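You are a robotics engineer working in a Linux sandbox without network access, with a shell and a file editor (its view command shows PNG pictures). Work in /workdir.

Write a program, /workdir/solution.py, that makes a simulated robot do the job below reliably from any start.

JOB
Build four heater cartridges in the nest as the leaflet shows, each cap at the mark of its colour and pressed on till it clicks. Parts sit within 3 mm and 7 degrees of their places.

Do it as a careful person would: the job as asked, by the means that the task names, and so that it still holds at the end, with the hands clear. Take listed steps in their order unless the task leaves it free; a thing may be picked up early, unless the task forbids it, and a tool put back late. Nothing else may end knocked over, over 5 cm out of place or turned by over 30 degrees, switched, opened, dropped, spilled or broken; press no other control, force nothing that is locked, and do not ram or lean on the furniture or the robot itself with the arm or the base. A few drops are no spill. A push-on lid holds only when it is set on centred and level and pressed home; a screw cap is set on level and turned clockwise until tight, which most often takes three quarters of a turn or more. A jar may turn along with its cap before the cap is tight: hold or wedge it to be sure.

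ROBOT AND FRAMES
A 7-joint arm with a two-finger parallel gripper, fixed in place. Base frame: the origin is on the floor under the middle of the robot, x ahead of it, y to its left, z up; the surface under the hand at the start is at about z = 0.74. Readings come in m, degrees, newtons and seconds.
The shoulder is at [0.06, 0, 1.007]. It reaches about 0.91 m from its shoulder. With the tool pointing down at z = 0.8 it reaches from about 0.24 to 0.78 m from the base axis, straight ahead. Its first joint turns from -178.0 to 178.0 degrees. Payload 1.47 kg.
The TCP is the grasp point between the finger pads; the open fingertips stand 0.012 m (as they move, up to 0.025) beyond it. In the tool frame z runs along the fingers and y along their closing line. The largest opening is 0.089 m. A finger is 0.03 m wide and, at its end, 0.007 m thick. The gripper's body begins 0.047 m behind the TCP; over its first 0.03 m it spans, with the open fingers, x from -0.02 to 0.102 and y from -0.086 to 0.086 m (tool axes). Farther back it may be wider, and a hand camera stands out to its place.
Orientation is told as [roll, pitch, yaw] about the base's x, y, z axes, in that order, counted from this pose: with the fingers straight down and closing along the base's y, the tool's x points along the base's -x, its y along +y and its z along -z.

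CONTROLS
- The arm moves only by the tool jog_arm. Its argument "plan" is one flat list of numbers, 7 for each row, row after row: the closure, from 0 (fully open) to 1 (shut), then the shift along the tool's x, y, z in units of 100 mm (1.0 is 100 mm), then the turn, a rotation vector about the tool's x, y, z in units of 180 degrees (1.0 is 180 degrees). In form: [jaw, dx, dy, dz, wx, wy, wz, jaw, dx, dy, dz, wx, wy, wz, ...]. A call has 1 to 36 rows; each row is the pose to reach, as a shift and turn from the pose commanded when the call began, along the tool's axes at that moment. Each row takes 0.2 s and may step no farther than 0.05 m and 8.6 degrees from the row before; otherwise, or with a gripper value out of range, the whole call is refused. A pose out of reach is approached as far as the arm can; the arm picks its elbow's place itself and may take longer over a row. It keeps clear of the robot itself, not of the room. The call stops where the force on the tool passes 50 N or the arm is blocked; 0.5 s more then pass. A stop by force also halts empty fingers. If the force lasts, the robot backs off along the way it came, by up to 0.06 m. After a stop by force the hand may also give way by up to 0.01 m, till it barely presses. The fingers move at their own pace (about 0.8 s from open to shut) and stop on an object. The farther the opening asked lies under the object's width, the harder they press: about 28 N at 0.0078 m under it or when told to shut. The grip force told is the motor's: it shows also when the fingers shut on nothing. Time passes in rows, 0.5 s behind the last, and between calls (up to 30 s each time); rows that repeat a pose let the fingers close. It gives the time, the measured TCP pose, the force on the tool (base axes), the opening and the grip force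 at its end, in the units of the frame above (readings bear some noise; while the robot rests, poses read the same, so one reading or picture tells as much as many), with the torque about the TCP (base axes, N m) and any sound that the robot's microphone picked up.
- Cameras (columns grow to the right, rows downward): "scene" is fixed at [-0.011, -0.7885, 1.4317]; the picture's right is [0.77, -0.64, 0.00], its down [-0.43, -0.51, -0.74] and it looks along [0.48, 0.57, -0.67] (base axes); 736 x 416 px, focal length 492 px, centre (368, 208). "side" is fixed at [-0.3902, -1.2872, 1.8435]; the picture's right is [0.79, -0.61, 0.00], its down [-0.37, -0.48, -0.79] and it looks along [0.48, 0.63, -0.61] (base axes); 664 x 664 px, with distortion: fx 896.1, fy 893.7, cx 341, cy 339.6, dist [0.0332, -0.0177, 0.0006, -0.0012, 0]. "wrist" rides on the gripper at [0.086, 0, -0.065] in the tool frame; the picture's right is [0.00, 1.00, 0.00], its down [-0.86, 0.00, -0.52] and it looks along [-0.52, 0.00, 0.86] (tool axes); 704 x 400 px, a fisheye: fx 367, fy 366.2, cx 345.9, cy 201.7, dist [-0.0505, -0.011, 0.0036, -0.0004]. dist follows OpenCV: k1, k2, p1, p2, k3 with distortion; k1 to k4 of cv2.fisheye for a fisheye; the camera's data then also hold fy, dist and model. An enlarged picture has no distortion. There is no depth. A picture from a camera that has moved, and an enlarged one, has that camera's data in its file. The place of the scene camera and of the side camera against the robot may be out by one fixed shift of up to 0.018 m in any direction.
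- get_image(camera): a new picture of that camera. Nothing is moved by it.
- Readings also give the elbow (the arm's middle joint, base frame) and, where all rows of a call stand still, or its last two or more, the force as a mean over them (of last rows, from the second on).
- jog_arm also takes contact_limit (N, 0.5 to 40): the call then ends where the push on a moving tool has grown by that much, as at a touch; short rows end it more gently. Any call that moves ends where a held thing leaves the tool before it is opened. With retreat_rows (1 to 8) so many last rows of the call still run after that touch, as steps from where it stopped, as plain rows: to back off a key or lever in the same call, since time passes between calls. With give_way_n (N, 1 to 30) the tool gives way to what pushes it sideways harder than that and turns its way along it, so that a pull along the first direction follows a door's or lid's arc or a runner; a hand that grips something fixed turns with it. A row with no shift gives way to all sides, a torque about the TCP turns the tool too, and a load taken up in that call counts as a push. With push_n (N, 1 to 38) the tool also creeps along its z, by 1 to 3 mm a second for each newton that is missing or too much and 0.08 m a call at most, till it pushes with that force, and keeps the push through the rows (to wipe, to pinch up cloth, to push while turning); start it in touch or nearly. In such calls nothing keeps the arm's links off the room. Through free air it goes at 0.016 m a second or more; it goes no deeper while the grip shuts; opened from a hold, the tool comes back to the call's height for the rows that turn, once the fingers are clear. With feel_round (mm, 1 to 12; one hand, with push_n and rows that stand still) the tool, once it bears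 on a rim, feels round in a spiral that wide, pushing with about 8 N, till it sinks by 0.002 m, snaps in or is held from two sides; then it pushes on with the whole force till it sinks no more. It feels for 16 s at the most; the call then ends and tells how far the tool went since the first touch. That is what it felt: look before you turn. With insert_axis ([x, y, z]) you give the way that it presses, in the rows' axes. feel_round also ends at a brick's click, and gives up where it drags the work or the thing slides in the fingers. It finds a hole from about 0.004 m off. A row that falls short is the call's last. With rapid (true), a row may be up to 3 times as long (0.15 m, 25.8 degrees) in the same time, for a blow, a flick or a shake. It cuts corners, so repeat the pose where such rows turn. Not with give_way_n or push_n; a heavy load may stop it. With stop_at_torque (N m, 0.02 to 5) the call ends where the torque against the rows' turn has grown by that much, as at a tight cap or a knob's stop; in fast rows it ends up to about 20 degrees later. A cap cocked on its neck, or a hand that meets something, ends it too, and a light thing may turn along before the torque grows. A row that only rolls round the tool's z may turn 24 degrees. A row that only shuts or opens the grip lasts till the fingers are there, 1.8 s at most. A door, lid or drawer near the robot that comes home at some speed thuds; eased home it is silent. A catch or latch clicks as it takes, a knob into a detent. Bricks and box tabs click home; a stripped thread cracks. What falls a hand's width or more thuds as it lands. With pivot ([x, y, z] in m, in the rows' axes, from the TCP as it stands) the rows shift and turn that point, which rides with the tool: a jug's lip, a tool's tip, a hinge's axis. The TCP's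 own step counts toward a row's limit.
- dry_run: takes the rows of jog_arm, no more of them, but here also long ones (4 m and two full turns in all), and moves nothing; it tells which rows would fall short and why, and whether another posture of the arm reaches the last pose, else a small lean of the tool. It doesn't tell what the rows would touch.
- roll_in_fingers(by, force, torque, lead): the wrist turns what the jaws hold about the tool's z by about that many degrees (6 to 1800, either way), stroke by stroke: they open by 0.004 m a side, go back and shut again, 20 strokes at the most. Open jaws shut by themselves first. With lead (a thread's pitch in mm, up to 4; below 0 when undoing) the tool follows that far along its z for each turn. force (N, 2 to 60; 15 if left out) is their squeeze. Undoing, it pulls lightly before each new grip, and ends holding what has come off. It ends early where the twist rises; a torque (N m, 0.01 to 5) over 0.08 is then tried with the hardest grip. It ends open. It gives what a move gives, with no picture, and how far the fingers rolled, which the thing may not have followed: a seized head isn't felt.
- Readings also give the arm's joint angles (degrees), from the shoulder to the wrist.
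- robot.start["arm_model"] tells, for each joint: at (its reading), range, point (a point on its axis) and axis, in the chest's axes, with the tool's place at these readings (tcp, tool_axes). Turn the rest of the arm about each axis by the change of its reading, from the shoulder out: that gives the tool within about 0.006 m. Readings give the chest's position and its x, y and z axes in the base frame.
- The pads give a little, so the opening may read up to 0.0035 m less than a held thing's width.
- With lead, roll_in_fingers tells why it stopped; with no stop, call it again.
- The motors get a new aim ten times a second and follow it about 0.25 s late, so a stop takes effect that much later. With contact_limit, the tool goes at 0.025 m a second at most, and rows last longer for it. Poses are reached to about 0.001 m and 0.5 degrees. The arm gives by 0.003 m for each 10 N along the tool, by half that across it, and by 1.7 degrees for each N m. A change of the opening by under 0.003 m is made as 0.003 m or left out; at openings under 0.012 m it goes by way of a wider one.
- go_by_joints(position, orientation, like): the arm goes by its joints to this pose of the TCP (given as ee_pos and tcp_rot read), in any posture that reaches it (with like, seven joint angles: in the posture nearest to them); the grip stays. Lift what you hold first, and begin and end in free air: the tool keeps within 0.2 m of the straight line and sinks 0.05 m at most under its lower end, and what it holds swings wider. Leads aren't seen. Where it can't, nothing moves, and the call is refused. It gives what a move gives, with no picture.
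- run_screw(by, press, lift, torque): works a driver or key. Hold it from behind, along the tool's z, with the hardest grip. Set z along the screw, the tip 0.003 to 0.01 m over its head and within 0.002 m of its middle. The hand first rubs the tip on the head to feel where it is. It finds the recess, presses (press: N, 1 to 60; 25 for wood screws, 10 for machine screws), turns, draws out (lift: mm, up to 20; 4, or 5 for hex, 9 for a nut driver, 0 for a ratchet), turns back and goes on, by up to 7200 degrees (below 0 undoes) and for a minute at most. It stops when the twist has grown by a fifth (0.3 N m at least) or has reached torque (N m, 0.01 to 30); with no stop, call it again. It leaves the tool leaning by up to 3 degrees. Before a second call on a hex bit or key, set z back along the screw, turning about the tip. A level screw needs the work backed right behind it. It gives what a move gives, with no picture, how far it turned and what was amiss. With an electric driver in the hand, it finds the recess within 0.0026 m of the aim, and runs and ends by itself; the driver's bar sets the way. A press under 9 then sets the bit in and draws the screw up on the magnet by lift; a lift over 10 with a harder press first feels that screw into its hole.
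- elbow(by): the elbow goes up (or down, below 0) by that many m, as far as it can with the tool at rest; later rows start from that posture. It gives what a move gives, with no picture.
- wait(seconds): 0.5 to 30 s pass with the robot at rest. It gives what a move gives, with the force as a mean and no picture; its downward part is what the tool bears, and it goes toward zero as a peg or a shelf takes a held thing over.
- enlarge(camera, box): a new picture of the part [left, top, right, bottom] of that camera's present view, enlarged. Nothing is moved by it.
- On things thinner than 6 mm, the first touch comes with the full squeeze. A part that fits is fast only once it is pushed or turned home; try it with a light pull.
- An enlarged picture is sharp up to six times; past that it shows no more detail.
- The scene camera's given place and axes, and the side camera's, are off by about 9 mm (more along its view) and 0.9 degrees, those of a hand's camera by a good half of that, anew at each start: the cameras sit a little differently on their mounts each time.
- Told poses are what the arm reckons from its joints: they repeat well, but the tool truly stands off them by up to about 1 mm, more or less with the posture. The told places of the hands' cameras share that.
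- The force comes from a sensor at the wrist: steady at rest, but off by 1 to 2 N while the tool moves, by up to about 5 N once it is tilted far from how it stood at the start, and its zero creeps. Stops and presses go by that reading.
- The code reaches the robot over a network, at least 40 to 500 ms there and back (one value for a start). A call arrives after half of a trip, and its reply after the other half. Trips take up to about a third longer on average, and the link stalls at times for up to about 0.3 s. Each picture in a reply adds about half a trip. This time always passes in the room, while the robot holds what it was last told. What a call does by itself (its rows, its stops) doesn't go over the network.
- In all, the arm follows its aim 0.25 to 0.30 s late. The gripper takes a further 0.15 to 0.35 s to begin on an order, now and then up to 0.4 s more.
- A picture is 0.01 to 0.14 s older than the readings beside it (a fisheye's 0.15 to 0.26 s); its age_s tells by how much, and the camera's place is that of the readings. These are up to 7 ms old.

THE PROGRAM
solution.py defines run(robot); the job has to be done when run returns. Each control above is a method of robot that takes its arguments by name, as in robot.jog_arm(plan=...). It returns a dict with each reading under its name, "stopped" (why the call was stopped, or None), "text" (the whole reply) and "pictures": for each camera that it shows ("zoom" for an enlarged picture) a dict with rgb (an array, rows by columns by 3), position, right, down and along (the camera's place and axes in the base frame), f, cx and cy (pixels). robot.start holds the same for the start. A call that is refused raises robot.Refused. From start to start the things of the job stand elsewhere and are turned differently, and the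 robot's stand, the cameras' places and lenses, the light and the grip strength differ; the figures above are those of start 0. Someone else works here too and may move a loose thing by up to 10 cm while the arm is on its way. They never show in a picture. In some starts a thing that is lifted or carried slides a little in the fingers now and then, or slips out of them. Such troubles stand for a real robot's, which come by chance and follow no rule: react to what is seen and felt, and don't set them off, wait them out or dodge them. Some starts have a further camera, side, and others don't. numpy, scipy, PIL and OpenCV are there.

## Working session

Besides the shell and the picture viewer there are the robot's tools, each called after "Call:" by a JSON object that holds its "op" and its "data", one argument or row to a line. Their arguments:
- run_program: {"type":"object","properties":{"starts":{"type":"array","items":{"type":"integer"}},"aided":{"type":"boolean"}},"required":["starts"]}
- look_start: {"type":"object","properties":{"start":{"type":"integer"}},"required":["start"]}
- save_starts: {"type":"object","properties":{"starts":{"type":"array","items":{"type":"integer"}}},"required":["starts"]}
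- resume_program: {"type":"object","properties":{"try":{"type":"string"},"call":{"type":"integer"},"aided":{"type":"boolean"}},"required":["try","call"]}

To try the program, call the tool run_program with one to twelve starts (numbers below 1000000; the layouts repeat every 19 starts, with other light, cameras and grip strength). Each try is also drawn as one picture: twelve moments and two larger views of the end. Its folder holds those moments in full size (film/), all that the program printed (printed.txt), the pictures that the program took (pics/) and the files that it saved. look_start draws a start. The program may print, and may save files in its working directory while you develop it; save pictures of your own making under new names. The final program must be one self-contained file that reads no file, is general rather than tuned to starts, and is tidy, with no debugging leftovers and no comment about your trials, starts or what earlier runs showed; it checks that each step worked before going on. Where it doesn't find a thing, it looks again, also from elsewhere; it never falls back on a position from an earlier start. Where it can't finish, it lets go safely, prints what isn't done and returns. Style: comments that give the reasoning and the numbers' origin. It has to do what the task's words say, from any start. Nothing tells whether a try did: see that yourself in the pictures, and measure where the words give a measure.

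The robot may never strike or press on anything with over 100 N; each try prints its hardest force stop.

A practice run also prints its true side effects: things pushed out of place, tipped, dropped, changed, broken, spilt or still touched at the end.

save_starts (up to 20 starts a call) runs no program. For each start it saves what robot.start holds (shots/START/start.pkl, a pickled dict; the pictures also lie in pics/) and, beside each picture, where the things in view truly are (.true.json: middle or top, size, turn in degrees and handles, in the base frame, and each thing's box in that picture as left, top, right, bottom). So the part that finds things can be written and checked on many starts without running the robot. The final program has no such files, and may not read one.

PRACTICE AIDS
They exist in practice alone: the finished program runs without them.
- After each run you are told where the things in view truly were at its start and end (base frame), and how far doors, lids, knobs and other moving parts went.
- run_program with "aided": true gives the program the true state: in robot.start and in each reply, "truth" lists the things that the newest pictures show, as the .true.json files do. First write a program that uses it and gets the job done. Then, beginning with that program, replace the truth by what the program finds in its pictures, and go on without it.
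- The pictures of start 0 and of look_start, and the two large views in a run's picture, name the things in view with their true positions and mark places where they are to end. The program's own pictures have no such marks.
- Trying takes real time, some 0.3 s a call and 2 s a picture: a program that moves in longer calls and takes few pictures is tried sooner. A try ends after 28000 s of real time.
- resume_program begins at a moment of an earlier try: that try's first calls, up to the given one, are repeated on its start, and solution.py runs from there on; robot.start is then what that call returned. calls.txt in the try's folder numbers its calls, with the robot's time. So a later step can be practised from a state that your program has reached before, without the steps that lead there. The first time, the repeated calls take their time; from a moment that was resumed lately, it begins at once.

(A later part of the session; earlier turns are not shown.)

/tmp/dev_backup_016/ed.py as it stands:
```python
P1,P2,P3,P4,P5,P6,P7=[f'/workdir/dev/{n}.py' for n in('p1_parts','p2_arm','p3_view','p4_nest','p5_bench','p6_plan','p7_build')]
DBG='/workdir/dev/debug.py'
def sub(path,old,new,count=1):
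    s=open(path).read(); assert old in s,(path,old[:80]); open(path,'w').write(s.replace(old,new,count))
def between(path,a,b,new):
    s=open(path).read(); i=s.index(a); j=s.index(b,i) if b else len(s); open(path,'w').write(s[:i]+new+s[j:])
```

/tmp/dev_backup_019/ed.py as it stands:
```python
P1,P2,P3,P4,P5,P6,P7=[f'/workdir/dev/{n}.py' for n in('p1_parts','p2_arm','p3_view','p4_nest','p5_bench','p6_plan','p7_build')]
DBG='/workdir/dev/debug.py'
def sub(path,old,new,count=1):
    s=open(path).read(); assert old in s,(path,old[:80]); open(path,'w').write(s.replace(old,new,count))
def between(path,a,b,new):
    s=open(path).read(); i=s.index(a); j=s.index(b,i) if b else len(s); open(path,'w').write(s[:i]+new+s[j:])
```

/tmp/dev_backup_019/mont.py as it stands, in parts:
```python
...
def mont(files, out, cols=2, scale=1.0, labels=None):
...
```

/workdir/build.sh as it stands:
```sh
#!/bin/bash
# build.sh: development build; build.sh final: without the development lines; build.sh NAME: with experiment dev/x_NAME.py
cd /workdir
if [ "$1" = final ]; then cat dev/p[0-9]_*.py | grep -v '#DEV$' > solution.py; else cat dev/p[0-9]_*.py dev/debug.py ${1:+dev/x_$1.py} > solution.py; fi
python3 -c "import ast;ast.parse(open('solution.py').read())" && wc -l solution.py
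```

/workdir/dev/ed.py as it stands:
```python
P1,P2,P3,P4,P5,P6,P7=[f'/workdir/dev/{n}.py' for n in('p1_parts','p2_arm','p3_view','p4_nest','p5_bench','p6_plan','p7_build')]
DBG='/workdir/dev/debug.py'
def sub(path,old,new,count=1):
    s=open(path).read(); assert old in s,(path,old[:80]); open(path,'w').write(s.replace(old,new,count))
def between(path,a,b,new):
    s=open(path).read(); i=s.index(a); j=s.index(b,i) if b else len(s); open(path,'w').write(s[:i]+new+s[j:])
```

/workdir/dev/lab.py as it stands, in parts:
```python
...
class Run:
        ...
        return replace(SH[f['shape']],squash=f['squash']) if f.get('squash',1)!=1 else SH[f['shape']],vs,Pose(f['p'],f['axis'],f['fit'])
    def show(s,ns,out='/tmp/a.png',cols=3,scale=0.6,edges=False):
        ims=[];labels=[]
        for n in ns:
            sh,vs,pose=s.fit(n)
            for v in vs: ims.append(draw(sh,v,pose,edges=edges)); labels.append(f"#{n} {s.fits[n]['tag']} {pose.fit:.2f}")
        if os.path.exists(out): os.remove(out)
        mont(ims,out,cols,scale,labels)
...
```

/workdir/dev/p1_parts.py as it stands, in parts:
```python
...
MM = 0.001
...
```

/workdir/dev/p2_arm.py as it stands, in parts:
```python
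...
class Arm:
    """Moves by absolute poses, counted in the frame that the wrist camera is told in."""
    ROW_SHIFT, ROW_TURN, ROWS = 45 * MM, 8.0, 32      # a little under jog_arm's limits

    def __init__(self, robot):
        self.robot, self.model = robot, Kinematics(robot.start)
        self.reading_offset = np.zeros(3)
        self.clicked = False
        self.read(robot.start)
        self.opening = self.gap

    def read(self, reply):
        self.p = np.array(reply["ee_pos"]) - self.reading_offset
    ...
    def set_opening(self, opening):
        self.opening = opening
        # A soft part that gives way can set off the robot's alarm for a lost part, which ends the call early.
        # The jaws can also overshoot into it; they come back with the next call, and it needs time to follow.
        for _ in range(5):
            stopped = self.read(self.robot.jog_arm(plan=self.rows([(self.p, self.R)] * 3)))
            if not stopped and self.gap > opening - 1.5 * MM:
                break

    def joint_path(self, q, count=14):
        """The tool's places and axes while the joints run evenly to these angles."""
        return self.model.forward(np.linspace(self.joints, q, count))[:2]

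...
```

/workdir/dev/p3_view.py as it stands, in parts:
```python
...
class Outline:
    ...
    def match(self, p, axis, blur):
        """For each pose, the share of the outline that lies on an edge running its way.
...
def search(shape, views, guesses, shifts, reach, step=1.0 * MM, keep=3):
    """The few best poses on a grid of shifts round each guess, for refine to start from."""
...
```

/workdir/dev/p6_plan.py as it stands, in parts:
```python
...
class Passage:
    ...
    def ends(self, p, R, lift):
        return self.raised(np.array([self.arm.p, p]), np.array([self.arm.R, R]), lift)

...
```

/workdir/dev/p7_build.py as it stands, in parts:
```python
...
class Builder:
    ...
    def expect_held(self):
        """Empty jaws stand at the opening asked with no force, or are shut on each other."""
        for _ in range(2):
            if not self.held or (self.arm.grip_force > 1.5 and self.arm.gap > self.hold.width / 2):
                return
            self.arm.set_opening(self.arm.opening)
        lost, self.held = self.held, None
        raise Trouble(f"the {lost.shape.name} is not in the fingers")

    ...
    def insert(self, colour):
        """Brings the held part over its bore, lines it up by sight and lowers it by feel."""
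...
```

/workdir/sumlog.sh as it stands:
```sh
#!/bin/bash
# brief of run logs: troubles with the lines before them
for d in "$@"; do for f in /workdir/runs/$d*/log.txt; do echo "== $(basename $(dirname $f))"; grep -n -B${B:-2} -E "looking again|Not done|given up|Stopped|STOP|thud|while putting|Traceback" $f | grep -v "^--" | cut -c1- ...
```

View /workdir/runs/039_start4014/film.png

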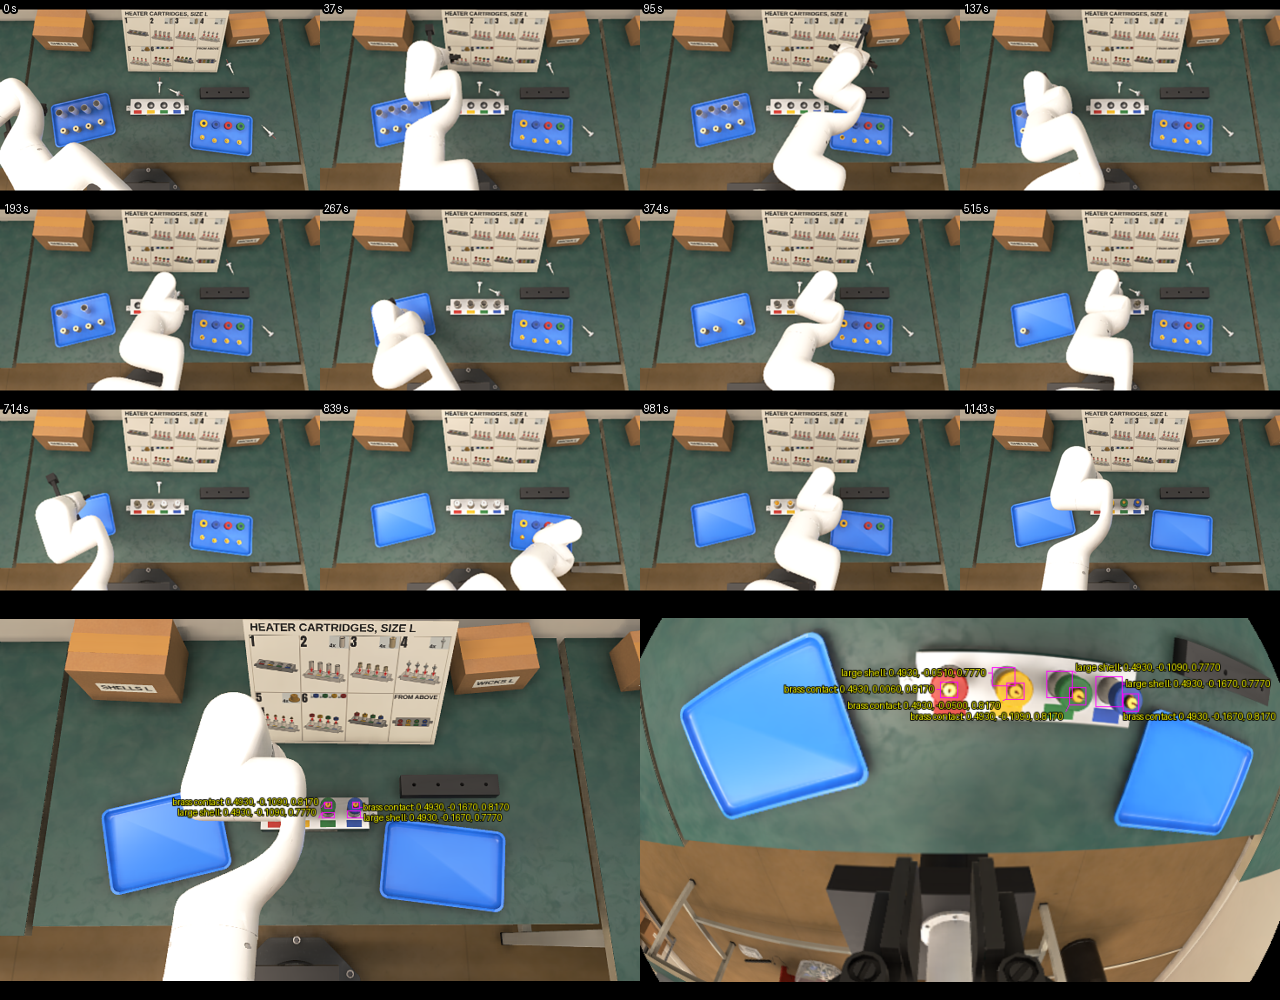

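```bash
cd /workdir && cat > dev/ends.py <<'EOF'
# ends.py RUN: first frame, last frame and the final wrist view of each try, in one picture
import cv2,glob,sys,os,numpy as np
rows=[]
for d in sorted(glob.glob(f'/workdir/runs/{int(sys.argv[1]):03d}_*')):
    fs=sorted(glob.glob(d+'/film/*')); a,b=(cv2.resize(cv2.imread(f)[90:370],None,fx=0.55,fy=0.55,interpolation=cv2.INTER_AREA) for f in (fs[0],fs[-1]))
    film=cv2.imread(d+'/film.png'); w=film[625:779,840:1220]
    row=np.hstack([a,b,w]); cv2.putText(row,d.split('start')[1],(3,14),0,0.5,(0,255,255),1); rows.append(row)
if os.path.exists('/tmp/a.png'): os.remove('/tmp/a.png')
cv2.imwrite('/tmp/a.png',np.vstack(rows))
EOF
python3 dev/ends.py 39; cat runs/039_start4014/printed.txt; awk '$2>345 && $2<400' runs/039_start4014/calls.txt | awk '{printf "%s:%s:%s ",$1,$2,substr($4,1,4)}'
```

```text
blue wick: the wick is not in the fingers; looking again
green wick: the fingers closed on more than the wick; looking again
All four cartridges are built.
257:345.9:go_b 258:347.1:jog_ 259:348.1:wait 260:348.2:enla 261:349.6:jog_ 262:351.4:jog_ 263:353.9:jog_ 264:354.9:jog_ 265:356.3:jog_ 266:358.4:go_b 267:359.4:jog_ 268:360.5:wait 269:360.5:enla 270:362.0:jog_ 271:364.2:jog_ 272:365.3:wait 273:365.3:enla 274:367.4:jog_ 275:368.4:jog_ 276:369.8:go_b 277:370.8:wait 278:370.9:enla 279:372.5:jog_ 280:373.7:jog_ 281:374.9:jog_ 282:376.2:jog_ 283:377.4:jog_ 284:380.0:go_b 285:381.9:jog_ 286:382.9:wait 287:383.0:enla 288:384.4:jog_ 289:386.1:jog_ 290:388.9:jog_ 291:390.6:jog_ 292:391.6:jog_ 293:392.7:jog_ 294:395.1:go_b 295:396.2:wait 296:396.2:enla 297:398.8:jog_ 298:399.9:jog_ 
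```

View /tmp/a.png

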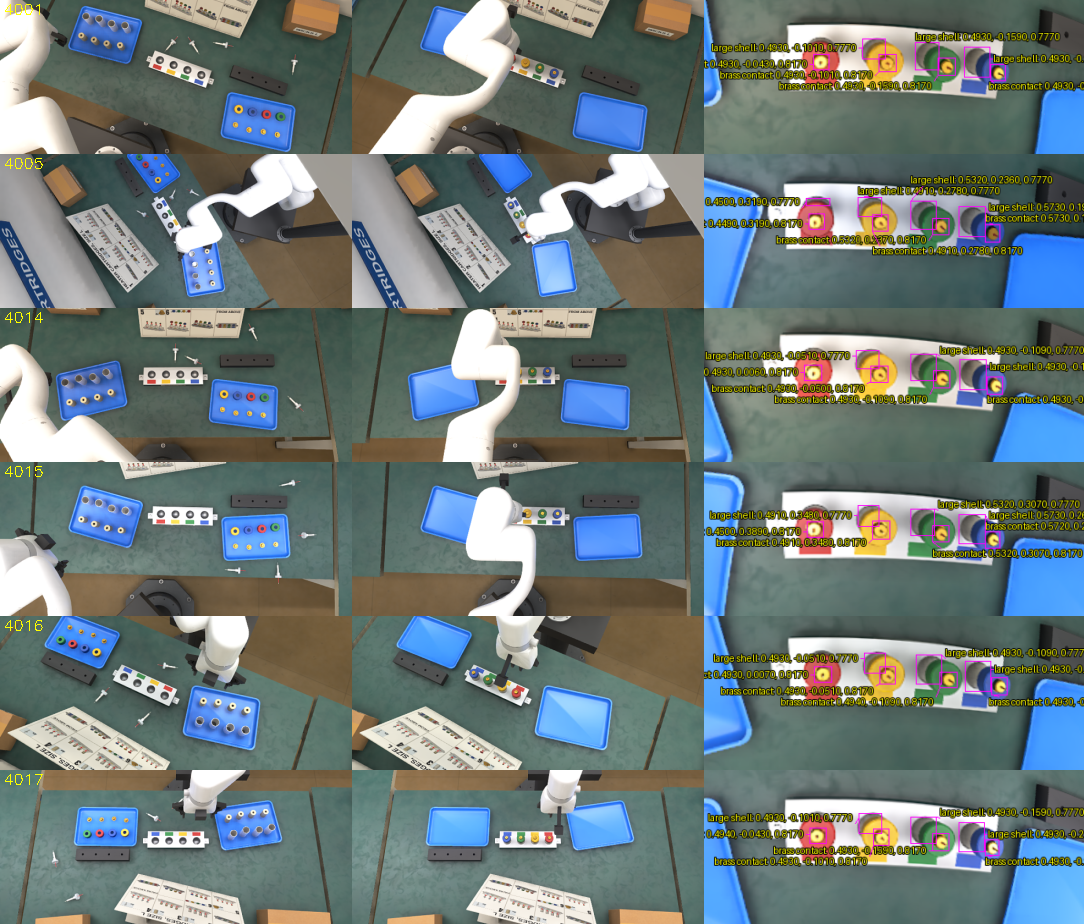

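```bash
cd /workdir && ls runs/039_start4014/pics | grep png | awk -F_ '$1>250 && $1<420' | tr '\n' ' '; python3 - <<'EOF'
import re
L=[l.split() for l in open('/workdir/runs/039_start4014/calls.txt')]
P=[l for l in L if l[3] in('enlarge','get_image')]
import glob,os
F=sorted(glob.glob('/workdir/runs/039_start4014/pics/*.png'))
print(len(P),len(F))
off=len(F)-len(P)
sel=[F[i+off] for i,l in enumerate(P) if l[0] in('260','287')]+[F[i+off] for i,l in enumerate(P) if l[3]=='enlarge' and 440<float(l[1])<500][:2]
print(sel)
import sys; sys.path.insert(0,'/workdir/dev'); from mont import mont; import cv2
os.remove('/tmp/a.png'); mont([cv2.imread(f) for f in sel],'/tmp/a.png',4,0.4)
EOF
```

```text
252_wrist.png 255_wrist.png 258_wrist.png 262_wrist.png 265_wrist.png 268_wrist.png 271_wrist.png 274_wrist.png 279_wrist.png 282_wrist.png 286_zoom.png 289_zoom.png 294_zoom.png 304_zoom.png 308_zoom.png 313_zoom.png 323_zoom.png 333_zoom.png 337_zoom.png 341_wrist.png 345_wrist.png 348_wrist.png 352_wrist.png 356_wrist.png 359_wrist.png 362_wrist.png 366_wrist.png 369_wrist.png 373_wrist.png 376_wrist.png 379_zoom.png 383_zoom.png 388_zoom.png 397_zoom.png 402_zoom.png 407_zoom.png 412_zoom.png 159 162
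['/workdir/runs/039_start4014/pics/294_zoom.png', '/workdir/runs/039_start4014/pics/323_zoom.png', '/workdir/runs/039_start4014/pics/379_zoom.png', '/workdir/runs/039_start4014/pics/383_zoom.png']
```

View /tmp/a.png

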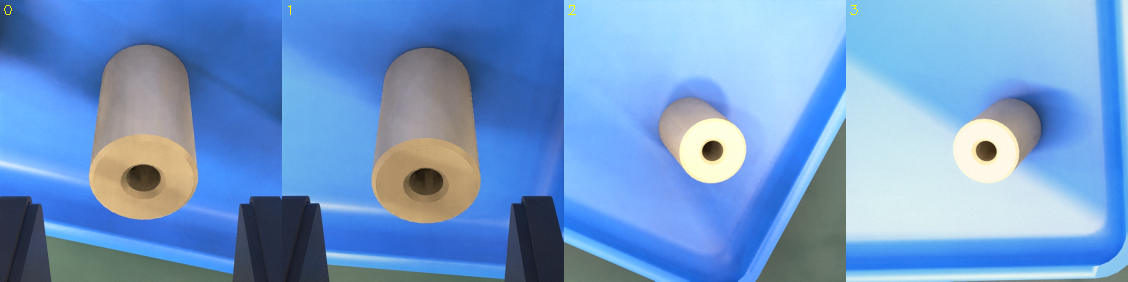

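```bash
cd /workdir && python3 - <<'EOF'
import re,glob,collections,numpy as np
D=collections.defaultdict(list)
for f in sorted(glob.glob('/workdir/runs/0[123]*/log.txt')):
    last=None
    for l in open(f):
        m=re.search(r'#(\d+) t(\d+) pick (\w+) fit',l)
        if m: last=m
        m=re.match(r'    grip ([\d.]+) ([\d.]+)',l)
        if m and last: D[last[3]].append((float(m[1]),float(m[2]),f.split('/')[3],last[2]))
for k,v in D.items():
    v.sort(); print(k,len(v),'low',v[:2],'high',v[-4:])
EOF
```

```text
shell 227 low [(28.3, 21.5, '035_start17', '196'), (28.3, 22.1, '015_start17', '112')] high [(28.9, 27.9, '014_start5', '160'), (28.9, 27.9, '029_start7', '159'), (28.9, 27.9, '030_start9', '265'), (29.3, 27.4, '029_start5', '405')]
wick 246 low [(15.2, 20.5, '020_start47', '471'), (15.2, 20.5, '020_start52', '487')] high [(22.0, 1.7, '019_start14', '231'), (22.4, 8.2, '014_start1', '179'), (27.2, 0.1, '014_start5', '341'), (27.3, 0.0, '015_start18', '315')]
unit 233 low [(0.0, 20.7, '025_start61', '2032'), (0.0, 21.1, '025_start61', '2208')] high [(25.0, 27.5, '020_start54', '516'), (25.0, 27.6, '025_start57', '488'), (25.0, 27.8, '020_start54', '438'), (25.2, 27.8, '014_start6', '694')]
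contact 207 low [(3.6, 0.0, '025_start61', '2764'), (3.6, 0.0, '025_start61', '2942')] high [(19.2, 17.9, '025_start61', '3706'), (19.2, 18.2, '025_start61', '4325'), (19.2, 27.9, '029_start5', '1957'), (19.9, 21.6, '025_start61', '4236')]
cap 157 low [(25.0, 0.1, '020_start54', '874'), (32.3, 27.4, '015_start18', '817')] high [(33.7, 27.7, '025_start67', '1073'), (33.7, 27.7, '029_start7', '1052'), (33.7, 27.7, '030_start4', '2169'), (36.7, 28.3, '029_start61', '2961')]
```

```bash
cd /workdir && grep -A4 " t341 pick" runs/014_start5/log.txt | cut -c1-150; grep -A3 " t315 pick" runs/015_start18/log.txt | cut -c1-150; ls runs/015_start18 runs/020_start54 | tr '\n' ' '; awk '$1>314 && $1<328{print $1,$18,$19}' runs/015_start18/reads.txt 2>/dev/null| tr '\n' ';'; grep -A4 " t874 pick" runs/020_start54/log.txt | cut -c1-150
```

```text
  #39 t341 pick wick fit 0.83 p [0.3791 0.3203 0.7896] off-vertical 0.0 
    STOP 347.0 stopped in row 3: the held thing left the tool; the commanded pose is now the measured one
    grip 27.2 0.1 f [ 0.27  0.05 -0.35]
red wick: the wick is not in the fingers; looking again
  #40 t352 seated wick fit 0.18 p [0.496  0.0077 0.7913] off-vertical 0.0 off [ 4.4  1.5 -1.3]
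  #33 t315 pick wick fit 0.86 p [0.1819 0.628  0.7899] off-vertical 0.0 
    STOP 323.5 stopped in row 3: the held thing left the tool; the commanded pose is now the measured one
    STOP 325.0 stopped in row 3: the held thing left the tool; the commanded pose is now the measured one
    STOP 326.5 stopped in row 3: the held thing left the tool; the commanded pose is now the measured one
runs/015_start18: calls.txt film film.png log.txt pics printed.txt reads.txt shots.pkl solution.py  runs/020_start54: calls.txt film film.png log.txt pics printed.txt reads.txt shots.pkl solution.py 315.1 0.0349 0;318 0.0349 0;320.2 0.0349 0.1;323.5 0.0204 12.3;325 0.0208 9;326.5 0.0273 0;  #113 t874 pick cap fit 0.93 p [0.719  0.0426 0.7617] off-vertical 0.0 
    grip 25.0 0.1 f [ 0.59  0.58 -0.22]
red cap: the cap is not in the fingers; looking again
  #114 t888 seated cap fit 0.26 p [0.448  0.3907 0.8192] off-vertical 0.0 off [-2.   0.7  2.5]
  #115 t888 seated cap fit 0.27 p [0.4467 0.3885 0.8146] off-vertical 0.0 off [-3.3 -1.4 -2. ]
```

```bash
cd /workdir && cat > /tmp/e.py <<'EOF'
exec(open('dev/ed.py').read())
between(P2,'        # A soft part that gives way can set off','    def joint_path','''        # A soft part that gives way can set off the robot's alarm for a lost part, which ends the call early.
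        # The jaws can also overshoot into it or be late; the order is repeated till they are there or press.
        for _ in range(5):
            stopped = self.read(self.robot.jog_arm(plan=self.rows([(self.p, self.R)] * 3)))
            wider = self.gap - opening
            if not stopped and wider > -1.5 * MM and (wider < 3.5 * MM or self.grip_force > self.IDLE_GRIP):
                break

''')
sub(P2,'''# a little under jog_arm's limits
''','''# a little under jog_arm's limits
    IDLE_GRIP = 1.5                                   # in N; free jaws read next to nothing
''')
sub(P7,'self.arm.grip_force > 1.5 and','self.arm.grip_force > Arm.IDLE_GRIP and')
EOF
python3 /tmp/e.py; ./build.sh
```

```text
2073 solution.py
```

Call:
{"op": "run_program", "data": {
  "starts": [4007,4008,4009,4018,4004,4006]
}}

```text
start 4007: the program ran to its end; ended at 1008 s after 647 calls; force stops 0; side effects: none; picture: runs/040_start4007/film.png
truly, at the start (base frame, m): large shell middle [0.216, 0.509, 0.775], turned -43.0 degrees; large wick middle [0.164, 0.453, 0.766], turned -43.0 degrees; large unit middle [0.408, 0.168, 0.75], turned 78.0 degrees; brass contact middle [0.611, 0.007, 0.75], turned -59.0 degrees; large shell middle [0.257, 0.474, 0.775], turned -43.0 degrees; large wick middle [0.2, 0.413, 0.766], turned -43.0 degrees; large unit middle [0.499, 0.149, 0.75], turned -178.0 degrees; brass contact middle [0.633, -0.043, 0.75], turned -59.0 degrees; large shell middle [0.292, 0.431, 0.775], turned -43.0 degrees; large wick middle [0.238, 0.374, 0.766], turned -43.0 degrees; large unit middle [0.597, 0.277, 0.75], turned 27.0 degrees; brass contact middle [0.665, -0.087, 0.75], turned -59.0 degrees; large shell middle [0.335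, 0.399, 0.775], turned -43.0 degrees; large wick middle [0.281, 0.342, 0.766], turned -43.0 degrees; large unit middle [0.806, 0.218, 0.75], turned 178.0 degrees; brass contact middle [0.693, -0.133, 0.75], turned -59.0 degrees
truly, at the end (base frame, m): large shell middle [0.45, 0.319, 0.777], turned -71.0 degrees; large wick middle [0.491, 0.278, 0.77], turned -95.0 degrees; large unit middle [0.532, 0.237, 0.792], turned 36.0 degrees; brass contact middle [0.491, 0.278, 0.817], turned -29.0 degrees; large shell middle [0.491, 0.278, 0.777], turned -83.0 degrees; large wick middle [0.45, 0.318, 0.77], turned -64.0 degrees; large unit middle [0.573, 0.196, 0.792], turned -146.0 degrees; brass contact middle [0.573, 0.195, 0.817], turned -40.0 degrees; large shell middle [0.573, 0.196, 0.777], turned -94.0 degrees; large wick middle [0.532, 0.237, 0.77], turned -75.0 degrees; large unit middle [0.45, 0.318, 0.792], turned 45.0 degrees; brass contact middle [0.449, 0.318, 0.817], turned -9.0 degrees; large shell middle [0.532, 0.237, 0.777], turned -73.0 degrees; large wick middle [0.573, 0.195, 0.77], turned -81.0 degrees; large unit middle [0.491, 0.278, 0.792], turned 145.0 degrees; brass contact middle [0.533, 0.237, 0.817], turned -19.0 degrees
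1 All four cartridges are built. [1080s cpu 67s 376 MB]

start 4008: the program ran to its end; ended at 1021 s after 657 calls; force stops 0; side effects: none; picture: runs/040_start4008/film.png
truly, at the start (base frame, m): large shell middle [0.244, 0.673, 0.775], turned -54.0 degrees; large wick middle [0.183, 0.628, 0.766], turned -54.0 degrees; large unit middle [0.476, 0.22, 0.75], turned -174.0 degrees; brass contact middle [0.565, 0.113, 0.75], turned -45.0 degrees; large shell middle [0.279, 0.631, 0.775], turned -54.0 degrees; large wick middle [0.211, 0.582, 0.766], turned -54.0 degrees; large unit middle [0.715, 0.188, 0.75], turned 71.0 degrees; brass contact middle [0.598, 0.07, 0.75], turned -45.0 degrees; large shell middle [0.305, 0.584, 0.775], turned -54.0 degrees; large wick middle [0.242, 0.537, 0.766], turned -54.0 degrees; large unit middle [0.706, 0.376, 0.75], turned -101.0 degrees; brass contact middle [0.64, 0.035, 0.75], turned -45.0 degrees; large shell middle [0.342, 0.544, 0.775], turned -54.0 degrees; large wick middle [0.279, 0.498, 0.766], turned -54.0 degrees; large unit middle [0.85, 0.239, 0.75], turned -143.0 degrees; brass contact middle [0.679, -0.002, 0.75], turned -45.0 degrees
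truly, at the end (base frame, m): large shell middle [0.45, 0.46, 0.777], turned -75.0 degrees; large wick middle [0.49, 0.42, 0.77], turned -95.0 degrees; large unit middle [0.572, 0.337, 0.792], turned 121.0 degrees; brass contact middle [0.49, 0.42, 0.817], turned -15.0 degrees; large shell middle [0.532, 0.378, 0.777], turned -81.0 degrees; large wick middle [0.45, 0.46, 0.77], turned -87.0 degrees; large unit middle [0.45, 0.46, 0.792], turned 15.0 degrees; brass contact middle [0.572, 0.337, 0.817], turned -34.0 degrees; large shell middle [0.573, 0.337, 0.777], turned -103.0 degrees; large wick middle [0.532, 0.378, 0.77], turned -87.0 degrees; large unit middle [0.532, 0.378, 0.792], turned -117.0 degrees; brass contact middle [0.532, 0.379, 0.817], turned 1.0 degrees; large shell middle [0.491, 0.419, 0.777], turned -75.0 degrees; large wick middle [0.572, 0.337, 0.77], turned -102.0 degrees; large unit middle [0.491, 0.419, 0.792], turned -174.0 degrees; brass contact middle [0.45, 0.46, 0.817], turned 4.0 degrees
1 All four cartridges are built. [1115s cpu 67s 369 MB]

start 4009: the program ran to its end; ended at 1060 s after 744 calls; force stops 0; side effects: none; picture: runs/040_start4009/film.png
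truly, at the start (base frame, m): large shell middle [0.473, 0.223, 0.775], turned -97.0 degrees; large wick middle [0.397, 0.232, 0.766], turned -97.0 degrees; large unit middle [0.435, -0.156, 0.75], turned -172.0 degrees; brass contact middle [0.359, -0.436, 0.75], turned -90.0 degrees; large shell middle [0.47, 0.169, 0.775], turned -97.0 degrees; large wick middle [0.387, 0.179, 0.766], turned -97.0 degrees; large unit middle [0.375, -0.304, 0.75], turned -101.0 degrees; brass contact middle [0.351, -0.49, 0.75], turned -90.0 degrees; large shell middle [0.456, 0.116, 0.775], turned -97.0 degrees; large wick middle [0.378, 0.126, 0.766], turned -97.0 degrees; large unit middle [0.408, -0.235, 0.75], turned 43.0 degrees; brass contact middle [0.355, -0.544, 0.75], turned -90.0 degrees; large shell middle [0.455, 0.062, 0.775], turned -97.0 degrees; large wick middle [0.378, 0.072, 0.766], turned -97.0 degrees; large unit middle [0.561, -0.306, 0.75], turned 179.0 degrees; brass contact middle [0.356, -0.598, 0.75], turned -90.0 degrees
truly, at the end (base frame, m): large shell middle [0.493, -0.093, 0.777], turned -136.0 degrees; large wick middle [0.493, -0.151, 0.77], turned -154.0 degrees; large unit middle [0.494, -0.267, 0.792], turned 32.0 degrees; brass contact middle [0.493, -0.093, 0.817], turned -39.0 degrees; large shell middle [0.493, -0.209, 0.777], turned -148.0 degrees; large wick middle [0.493, -0.093, 0.77], turned -141.0 degrees; large unit middle [0.493, -0.093, 0.792], turned -110.0 degrees; brass contact middle [0.494, -0.267, 0.817], turned -61.0 degrees; large shell middle [0.493, -0.267, 0.777], turned -148.0 degrees; large wick middle [0.493, -0.209, 0.77], turned -144.0 degrees; large unit middle [0.493, -0.151, 0.792], turned -179.0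 degrees; brass contact middle [0.493, -0.209, 0.817], turned -62.0 degrees; large shell middle [0.493, -0.151, 0.777], turned -127.0 degrees; large wick middle [0.493, -0.267, 0.77], turned -131.0 degrees; large unit middle [0.493, -0.209, 0.792], turned 77.0 degrees; brass contact middle [0.493, -0.151, 0.817], turned -50.0 degrees
2 yellow unit: the unit is not in the fingers; looking again
All four cartridges are built. [1170s cpu 84s 413 MB]

start 4018: the program ran to its end; ended at 1093 s after 710 calls; force stops 0; side effects: none; picture: runs/040_start4018/film.png
truly, at the start (base frame, m): large shell middle [0.255, 0.524, 0.775], turned -40.0 degrees; large wick middle [0.206, 0.465, 0.766], turned -40.0 degrees; large unit middle [0.616, 0.391, 0.75], turned -126.0 degrees; brass contact middle [0.608, 0.018, 0.75], turned -42.0 degrees; large shell middle [0.299, 0.491, 0.775], turned -40.0 degrees; large wick middle [0.245, 0.427, 0.766], turned -40.0 degrees; large unit middle [0.854, 0.193, 0.75], turned 53.0 degrees; brass contact middle [0.644, -0.024, 0.75], turned -42.0 degrees; large shell middle [0.336, 0.451, 0.775], turned -40.0 degrees; large wick middle [0.285, 0.391, 0.766], turned -40.0 degrees; large unit middle [0.54, 0.113, 0.75], turned -83.0 degrees; brass contact middle [0.687, -0.056, 0.75], turned -42.0 degrees; large shell middle [0.381, 0.421, 0.775], turned -40.0 degrees; large wick middle [0.331, 0.361, 0.766], turned -40.0 degrees; large unit middle [0.681, 0.293, 0.75], turned 18.0 degrees; brass contact middle [0.728, -0.092, 0.75], turned -42.0 degrees
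truly, at the end (base frame, m): large shell middle [0.485, 0.354, 0.777], turned -71.0 degrees; large wick middle [0.567, 0.272, 0.77], turned -70.0 degrees; large unit middle [0.567, 0.271, 0.792], turned -7.0 degrees; brass contact middle [0.526, 0.313, 0.817], turned -17.0 degrees; large shell middle [0.526, 0.313, 0.777], turned -74.0 degrees; large wick middle [0.485, 0.354, 0.77], turned -61.0 degrees; large unit middle [0.485, 0.354, 0.792], turned -27.0 degrees; brass contact middle [0.609, 0.231, 0.817], turned -21.0 degrees; large shell middle [0.567, 0.272, 0.777], turned -71.0 degrees; large wick middle [0.609, 0.231, 0.77], turned -87.0 degrees; large unit middle [0.609, 0.231, 0.792], turned -2.0 degrees; brass contact middle [0.485, 0.354, 0.817], turned 7.0 degrees; large shell middle [0.608, 0.231, 0.777], turned -70.0 degrees; large wick middle [0.526, 0.313, 0.77], turned -62.0 degrees; large unit middle [0.526, 0.313, 0.792], turned 18.0 degrees; brass contact middle [0.567, 0.271, 0.817], turned -4.0 degrees
2 yellow contact: the contact is no longer where it was seen; looking again
All four cartridges are built. [1181s cpu 76s 427 MB]

start 4004: the program ran to its end; ended at 1129 s after 794 calls; force stops 0; side effects: none; picture: runs/040_start4004/film.png
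truly, at the start (base frame, m): large shell middle [0.176, 0.576, 0.775], turned -51.0 degrees; large wick middle [0.116, 0.527, 0.766], turned -51.0 degrees; large unit middle [0.366, 0.171, 0.75], turned -1.0 degrees; brass contact middle [0.491, 0.072, 0.75], turned -49.0 degrees; large shell middle [0.212, 0.535, 0.775], turned -51.0 degrees; large wick middle [0.147, 0.483, 0.766], turned -51.0 degrees; large unit middle [0.412, 0.051, 0.755], turned -50.0 degrees; brass contact middle [0.522, 0.027, 0.75], turned -49.0 degrees; large shell middle [0.241, 0.489, 0.775], turned -51.0 degrees; large wick middle [0.18, 0.44, 0.766], turned -51.0 degrees; large unit middle [0.772, 0.166, 0.75], turned 140.0 degrees; brass contact middle [0.561, -0.01, 0.75], turned -49.0 degrees; large shell middle [0.28, 0.451, 0.775], turned -51.0 degrees; large wick middle [0.219, 0.402, 0.766], turned -51.0 degrees; large unit middle [0.745, 0.286, 0.75], turned -157.0 degrees; brass contact middle [0.597, -0.05, 0.75], turned -49.0 degrees
truly, at the end (base frame, m): large shell middle [0.42, 0.348, 0.777], turned -91.0 degrees; large wick middle [0.379, 0.39, 0.77], turned -89.0 degrees; large unit middle [0.461, 0.307, 0.792], turned -90.0 degrees; brass contact middle [0.379, 0.389, 0.817], turned -8.0 degrees; large shell middle [0.379, 0.39, 0.777], turned -74.0 degrees; large wick middle [0.461, 0.307, 0.77], turned -99.0 degrees; large unit middle [0.379, 0.389, 0.792], turned -71.0 degrees; brass contact middle [0.501, 0.265, 0.817], turned -18.0 degrees; large shell middle [0.461, 0.307, 0.777], turned -84.0 degrees; large wick middle [0.42, 0.348, 0.77], turned -81.0 degrees; large unit middle [0.502, 0.266, 0.792], turned -57.0 degrees; brass contact middle [0.461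, 0.307, 0.817], turned -9.0 degrees; large shell middle [0.502, 0.266, 0.777], turned -82.0 degrees; large wick middle [0.502, 0.266, 0.77], turned -101.0 degrees; large unit middle [0.42, 0.349, 0.792], turned 154.0 degrees; brass contact middle [0.42, 0.348, 0.817], turned 2.0 degrees
3 red cap: the cap is not in the fingers; looking again
All four cartridges are built. [1198s cpu 99s 443 MB]

start 4006: the program ran to its end; ended at 1048 s after 680 calls; force stops 0; side effects: none; picture: runs/040_start4006/film.png
truly, at the start (base frame, m): large shell middle [0.205, 0.595, 0.775], turned -16.0 degrees; large wick middle [0.184, 0.521, 0.766], turned -16.0 degrees; large unit middle [0.555, 0.365, 0.75], turned -158.0 degrees; brass contact middle [0.595, 0.063, 0.75], turned -41.0 degrees; large shell middle [0.258, 0.583, 0.775], turned -16.0 degrees; large wick middle [0.235, 0.503, 0.766], turned -16.0 degrees; large unit middle [0.51, 0.165, 0.75], turned 122.0 degrees; brass contact middle [0.631, 0.023, 0.75], turned -41.0 degrees; large shell middle [0.308, 0.562, 0.775], turned -16.0 degrees; large wick middle [0.287, 0.486, 0.766], turned -16.0 degrees; large unit middle [0.824, 0.273, 0.75], turned -86.0 degrees; brass contact middle [0.675, -0.009, 0.75], turned -41.0 degrees; large shell middle [0.362, 0.553, 0.775], turned -16.0 degrees; large wick middle [0.34, 0.478, 0.766], turned -16.0 degrees; large unit middle [0.67, 0.298, 0.75], turned -159.0 degrees; brass contact middle [0.717, -0.043, 0.75], turned -41.0 degrees
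truly, at the end (base frame, m): large shell middle [0.449, 0.389, 0.777], turned -57.0 degrees; large wick middle [0.449, 0.389, 0.77], turned -67.0 degrees; large unit middle [0.573, 0.266, 0.792], turned 120.0 degrees; brass contact middle [0.532, 0.307, 0.817], turned -20.0 degrees; large shell middle [0.532, 0.307, 0.777], turned -55.0 degrees; large wick middle [0.49, 0.348, 0.77], turned -43.0 degrees; large unit middle [0.532, 0.307, 0.792], turned 58.0 degrees; brass contact middle [0.572, 0.266, 0.817], turned -6.0 degrees; large shell middle [0.573, 0.266, 0.777], turned -55.0 degrees; large wick middle [0.532, 0.307, 0.77], turned -53.0 degrees; large unit middle [0.449, 0.389, 0.792], turned -101.0 degrees; brass contact middle [0.491, 0.348, 0.817], turned 0.0 degrees; large shell middle [0.491, 0.348, 0.777], turned -37.0 degrees; large wick middle [0.572, 0.266, 0.77], turned -44.0 degrees; large unit middle [0.491, 0.348, 0.792], turned 43.0 degrees; brass contact middle [0.45, 0.389, 0.817], turned 1.0 degrees
2 blue contact: the contact is not in the fingers; looking again
All four cartridges are built. [1158s cpu 71s 405 MB]
```

```bash
cd /workdir; python3 dev/ends.py 40; cat > dev/margins.py <<'EOF'
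# margins.py RUN...: lowest fits of each kind, failed lowerings, highest forces
import re,glob,sys,collections,numpy as np
D=collections.defaultdict(list); low=collections.defaultdict(list)
for r in sys.argv[1:]:
  for f in sorted(glob.glob(f'/workdir/runs/{int(r):03d}_*/log.txt')):
    name=f.split('start')[1].split('/')[0]; last=None
    for l in open(f):
        m=re.search(r'#(\d+) t\d+ (\w+) (\w+) fit ([\d.-]+)',l)
        if m: D[m[2],m[3]].append((float(m[4]),name,int(m[1]))); last=m[3] if m[2]=='held' else last
        m=re.search(r'lowered: short ([\d.-]+)',l)
        if m: low[last].append((float(m[1]),name))
    R=np.loadtxt(f.replace('log','reads')); print(name,'max force',np.linalg.norm(R[:,14:17],axis=1).max().round(1),end='; ')
print()
for k,v in sorted(D.items()): v.sort(); print(*k,len(v),'med',v[len(v)//2][0],*[f'{a}@{b}#{c}' for a,b,c in v[:3]])
for k,v in low.items(): print(k,len(v),[x for x in v if x[0]>(5 if k=='cap' else 3)])
EOF
python3 dev/margins.py 40; B=1 W=120 ./sumlog.sh 040 | grep -v STOP
```

```text
4004 max force 26.0; 4006 max force 23.0; 4007 max force 26.4; 4008 max force 27.1; 4009 max force 25.8; 4018 max force 27.6; 
held cap 49 med 0.88 0.81@4018#102 0.82@4004#95 0.82@4004#100
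held contact 48 med 0.77 0.71@4018#88 0.72@4004#85 0.72@4004#87
held shell 52 med 0.82 0.72@4009#16 0.75@4009#8 0.78@4018#22
held unit 52 med 0.8 0.51@4009#71 0.51@4018#50 0.55@4004#51
held wick 48 med 0.78 0.7@4009#26 0.71@4007#26 0.71@4008#38
inspect cap 1 med 0.92 0.92@4004#114
inspect contact 2 med 0.89 0.88@4018#84 0.89@4006#70
inspect unit 32 med 0.56 0.47@4004#68 0.49@4004#4 0.5@4006#4
pick cap 25 med 0.93 0.86@4004#99 0.89@4018#101 0.9@4004#105
pick contact 26 med 0.96 0.01@4018#81 0.89@4006#67 0.9@4006#71
pick shell 24 med 0.89 0.87@4007#5 0.87@4008#5 0.88@4004#15
pick unit 32 med 0.79 0.53@4009#45 0.56@4018#64 0.58@4004#55
pick wick 24 med 0.84 0.79@4004#30 0.8@4018#34 0.81@4007#25
seated cap 49 med 0.85 0.25@4004#112 0.25@4004#113 0.81@4004#98
seated contact 28 med 0.91 0.29@4006#68 0.31@4006#69 0.32@4018#82
seated shell 24 med 0.88 0.86@4004#19 0.86@4006#21 0.86@4007#14
seated unit 28 med 0.94 0.49@4004#67 0.49@4009#62 0.49@4009#63
seated wick 24 med 0.84 0.77@4018#33 0.77@4018#38 0.77@4018#43
target bore 28 med 0.88 0.84@4007#12 0.84@4018#7 0.85@4004#7
target contact 25 med 0.81 0.77@4018#115 0.78@4018#103 0.78@4018#109
target shell 49 med 0.79 0.0@4004#60 0.0@4006#49 0.6@4018#56
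target unit 24 med 0.8 0.72@4018#78 0.72@4018#87 0.74@4007#84
shell 28 [(21.6, '4006'), (21.3, '4008'), (20.5, '4018'), (20.9, '4018')]
wick 24 []
unit 25 [(16.1, '4009')]
contact 24 []
cap 25 [(8.0, '4009')]
== 040_start4004
119-    go_by_joints no: it found no way there; nothing moved [0.364 0.38  0.976] [  -0.   60. -150.] [ 76.   1.   0. 14
120:    heard thud 633.5
122:red unit: the unit is not in the fingers; looking again
216-    grip 24.8 0.1 f [-0.61 -0.84  0.67]
217:red cap: the cap is not in the fingers; looking again
== 040_start4006
116-    grip 12.5 22.2 f [0.16 0.51 0.72]
118:blue contact: the contact is not in the fingers; looking again
== 040_start4007
== 040_start4008
== 040_start4009
114-    go_by_joints no: it found no way there; nothing moved [ 0.542 -0.122  0.931] [  32.   44. -166.] [  2.   3.   2.
115:    heard thud 559.7
117:yellow unit: the unit is not in the fingers; looking again
== 040_start4018
139-  #81 t737 pick contact fit 0.01 p [0.6091 0.0135 0.7496] off-vertical 0.0 
140:yellow contact: the contact is no longer where it was seen; looking again
```

```bash
cd /workdir && ls && python3 dev/ends.py 40 && ls -la /tmp/a.png
```

```text
build.sh
cache
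dev
mont.py
pics
runs
sh.py
shots
solution.py
start0
sumlog.sh
-rw-r--r-- 1 agent agent 1422322 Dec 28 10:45 /tmp/a.png
```

View /tmp/a.png

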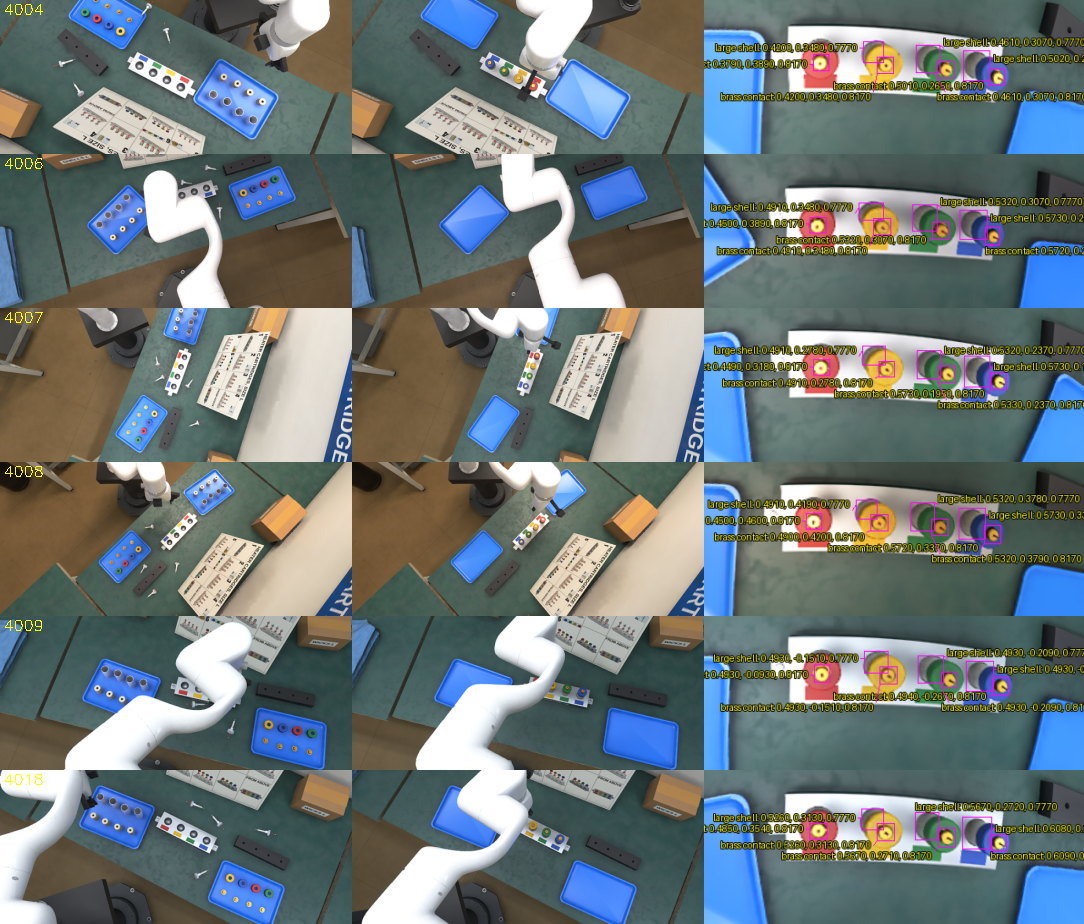

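```bash
cd /workdir && ./build.sh final && wc solution.py && awk 'length>120' solution.py | wc -l && grep -n -i -E "DEV|debug|trial|start [0-9]|run [0-9]|imwrite|open\(|pickle" solution.py; python3 -c "import ast;ast.parse(open('solution.py').read())"; diff dev/final_039.py solution.py
```

```text
1987 solution.py
  1987  13560 107905 solution.py
0
963:def looks_open(view, pose):
1612:        if shape is SHELL and pose.axis[2] > 0.7 and not looks_open(views[0], pose):
1658:        if shape is SHELL and part.upright and not looks_open(view, pose):
1875:            if pose.fit > least_fit and in_line and (shape is not SHELL or looks_open(view, pose)):
258a259
>     IDLE_GRIP = 1.5                                   # in N; free jaws read next to nothing
316c317
<         # The jaws can also overshoot into it; they come back with the next call, and it needs time to follow.
---
>         # The jaws can also overshoot into it or be late; the order is repeated till they are there or press.
319c320,321
<             if not stopped and self.gap > opening - 1.5 * MM:
---
>             wider = self.gap - opening
>             if not stopped and wider > -1.5 * MM and (wider < 3.5 * MM or self.grip_force > self.IDLE_GRIP):
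1407c1409
<             if not self.held or (self.arm.grip_force > 1.5 and self.arm.gap > self.hold.width / 2):
---
>             if not self.held or (self.arm.grip_force > Arm.IDLE_GRIP and self.arm.gap > self.hold.width / 2):
```

```bash
cd /workdir && cp solution.py dev/final_041.py && md5sum solution.py
```

```text
9d4137d1468ce600e4c0bcf64f18d186  solution.py
```

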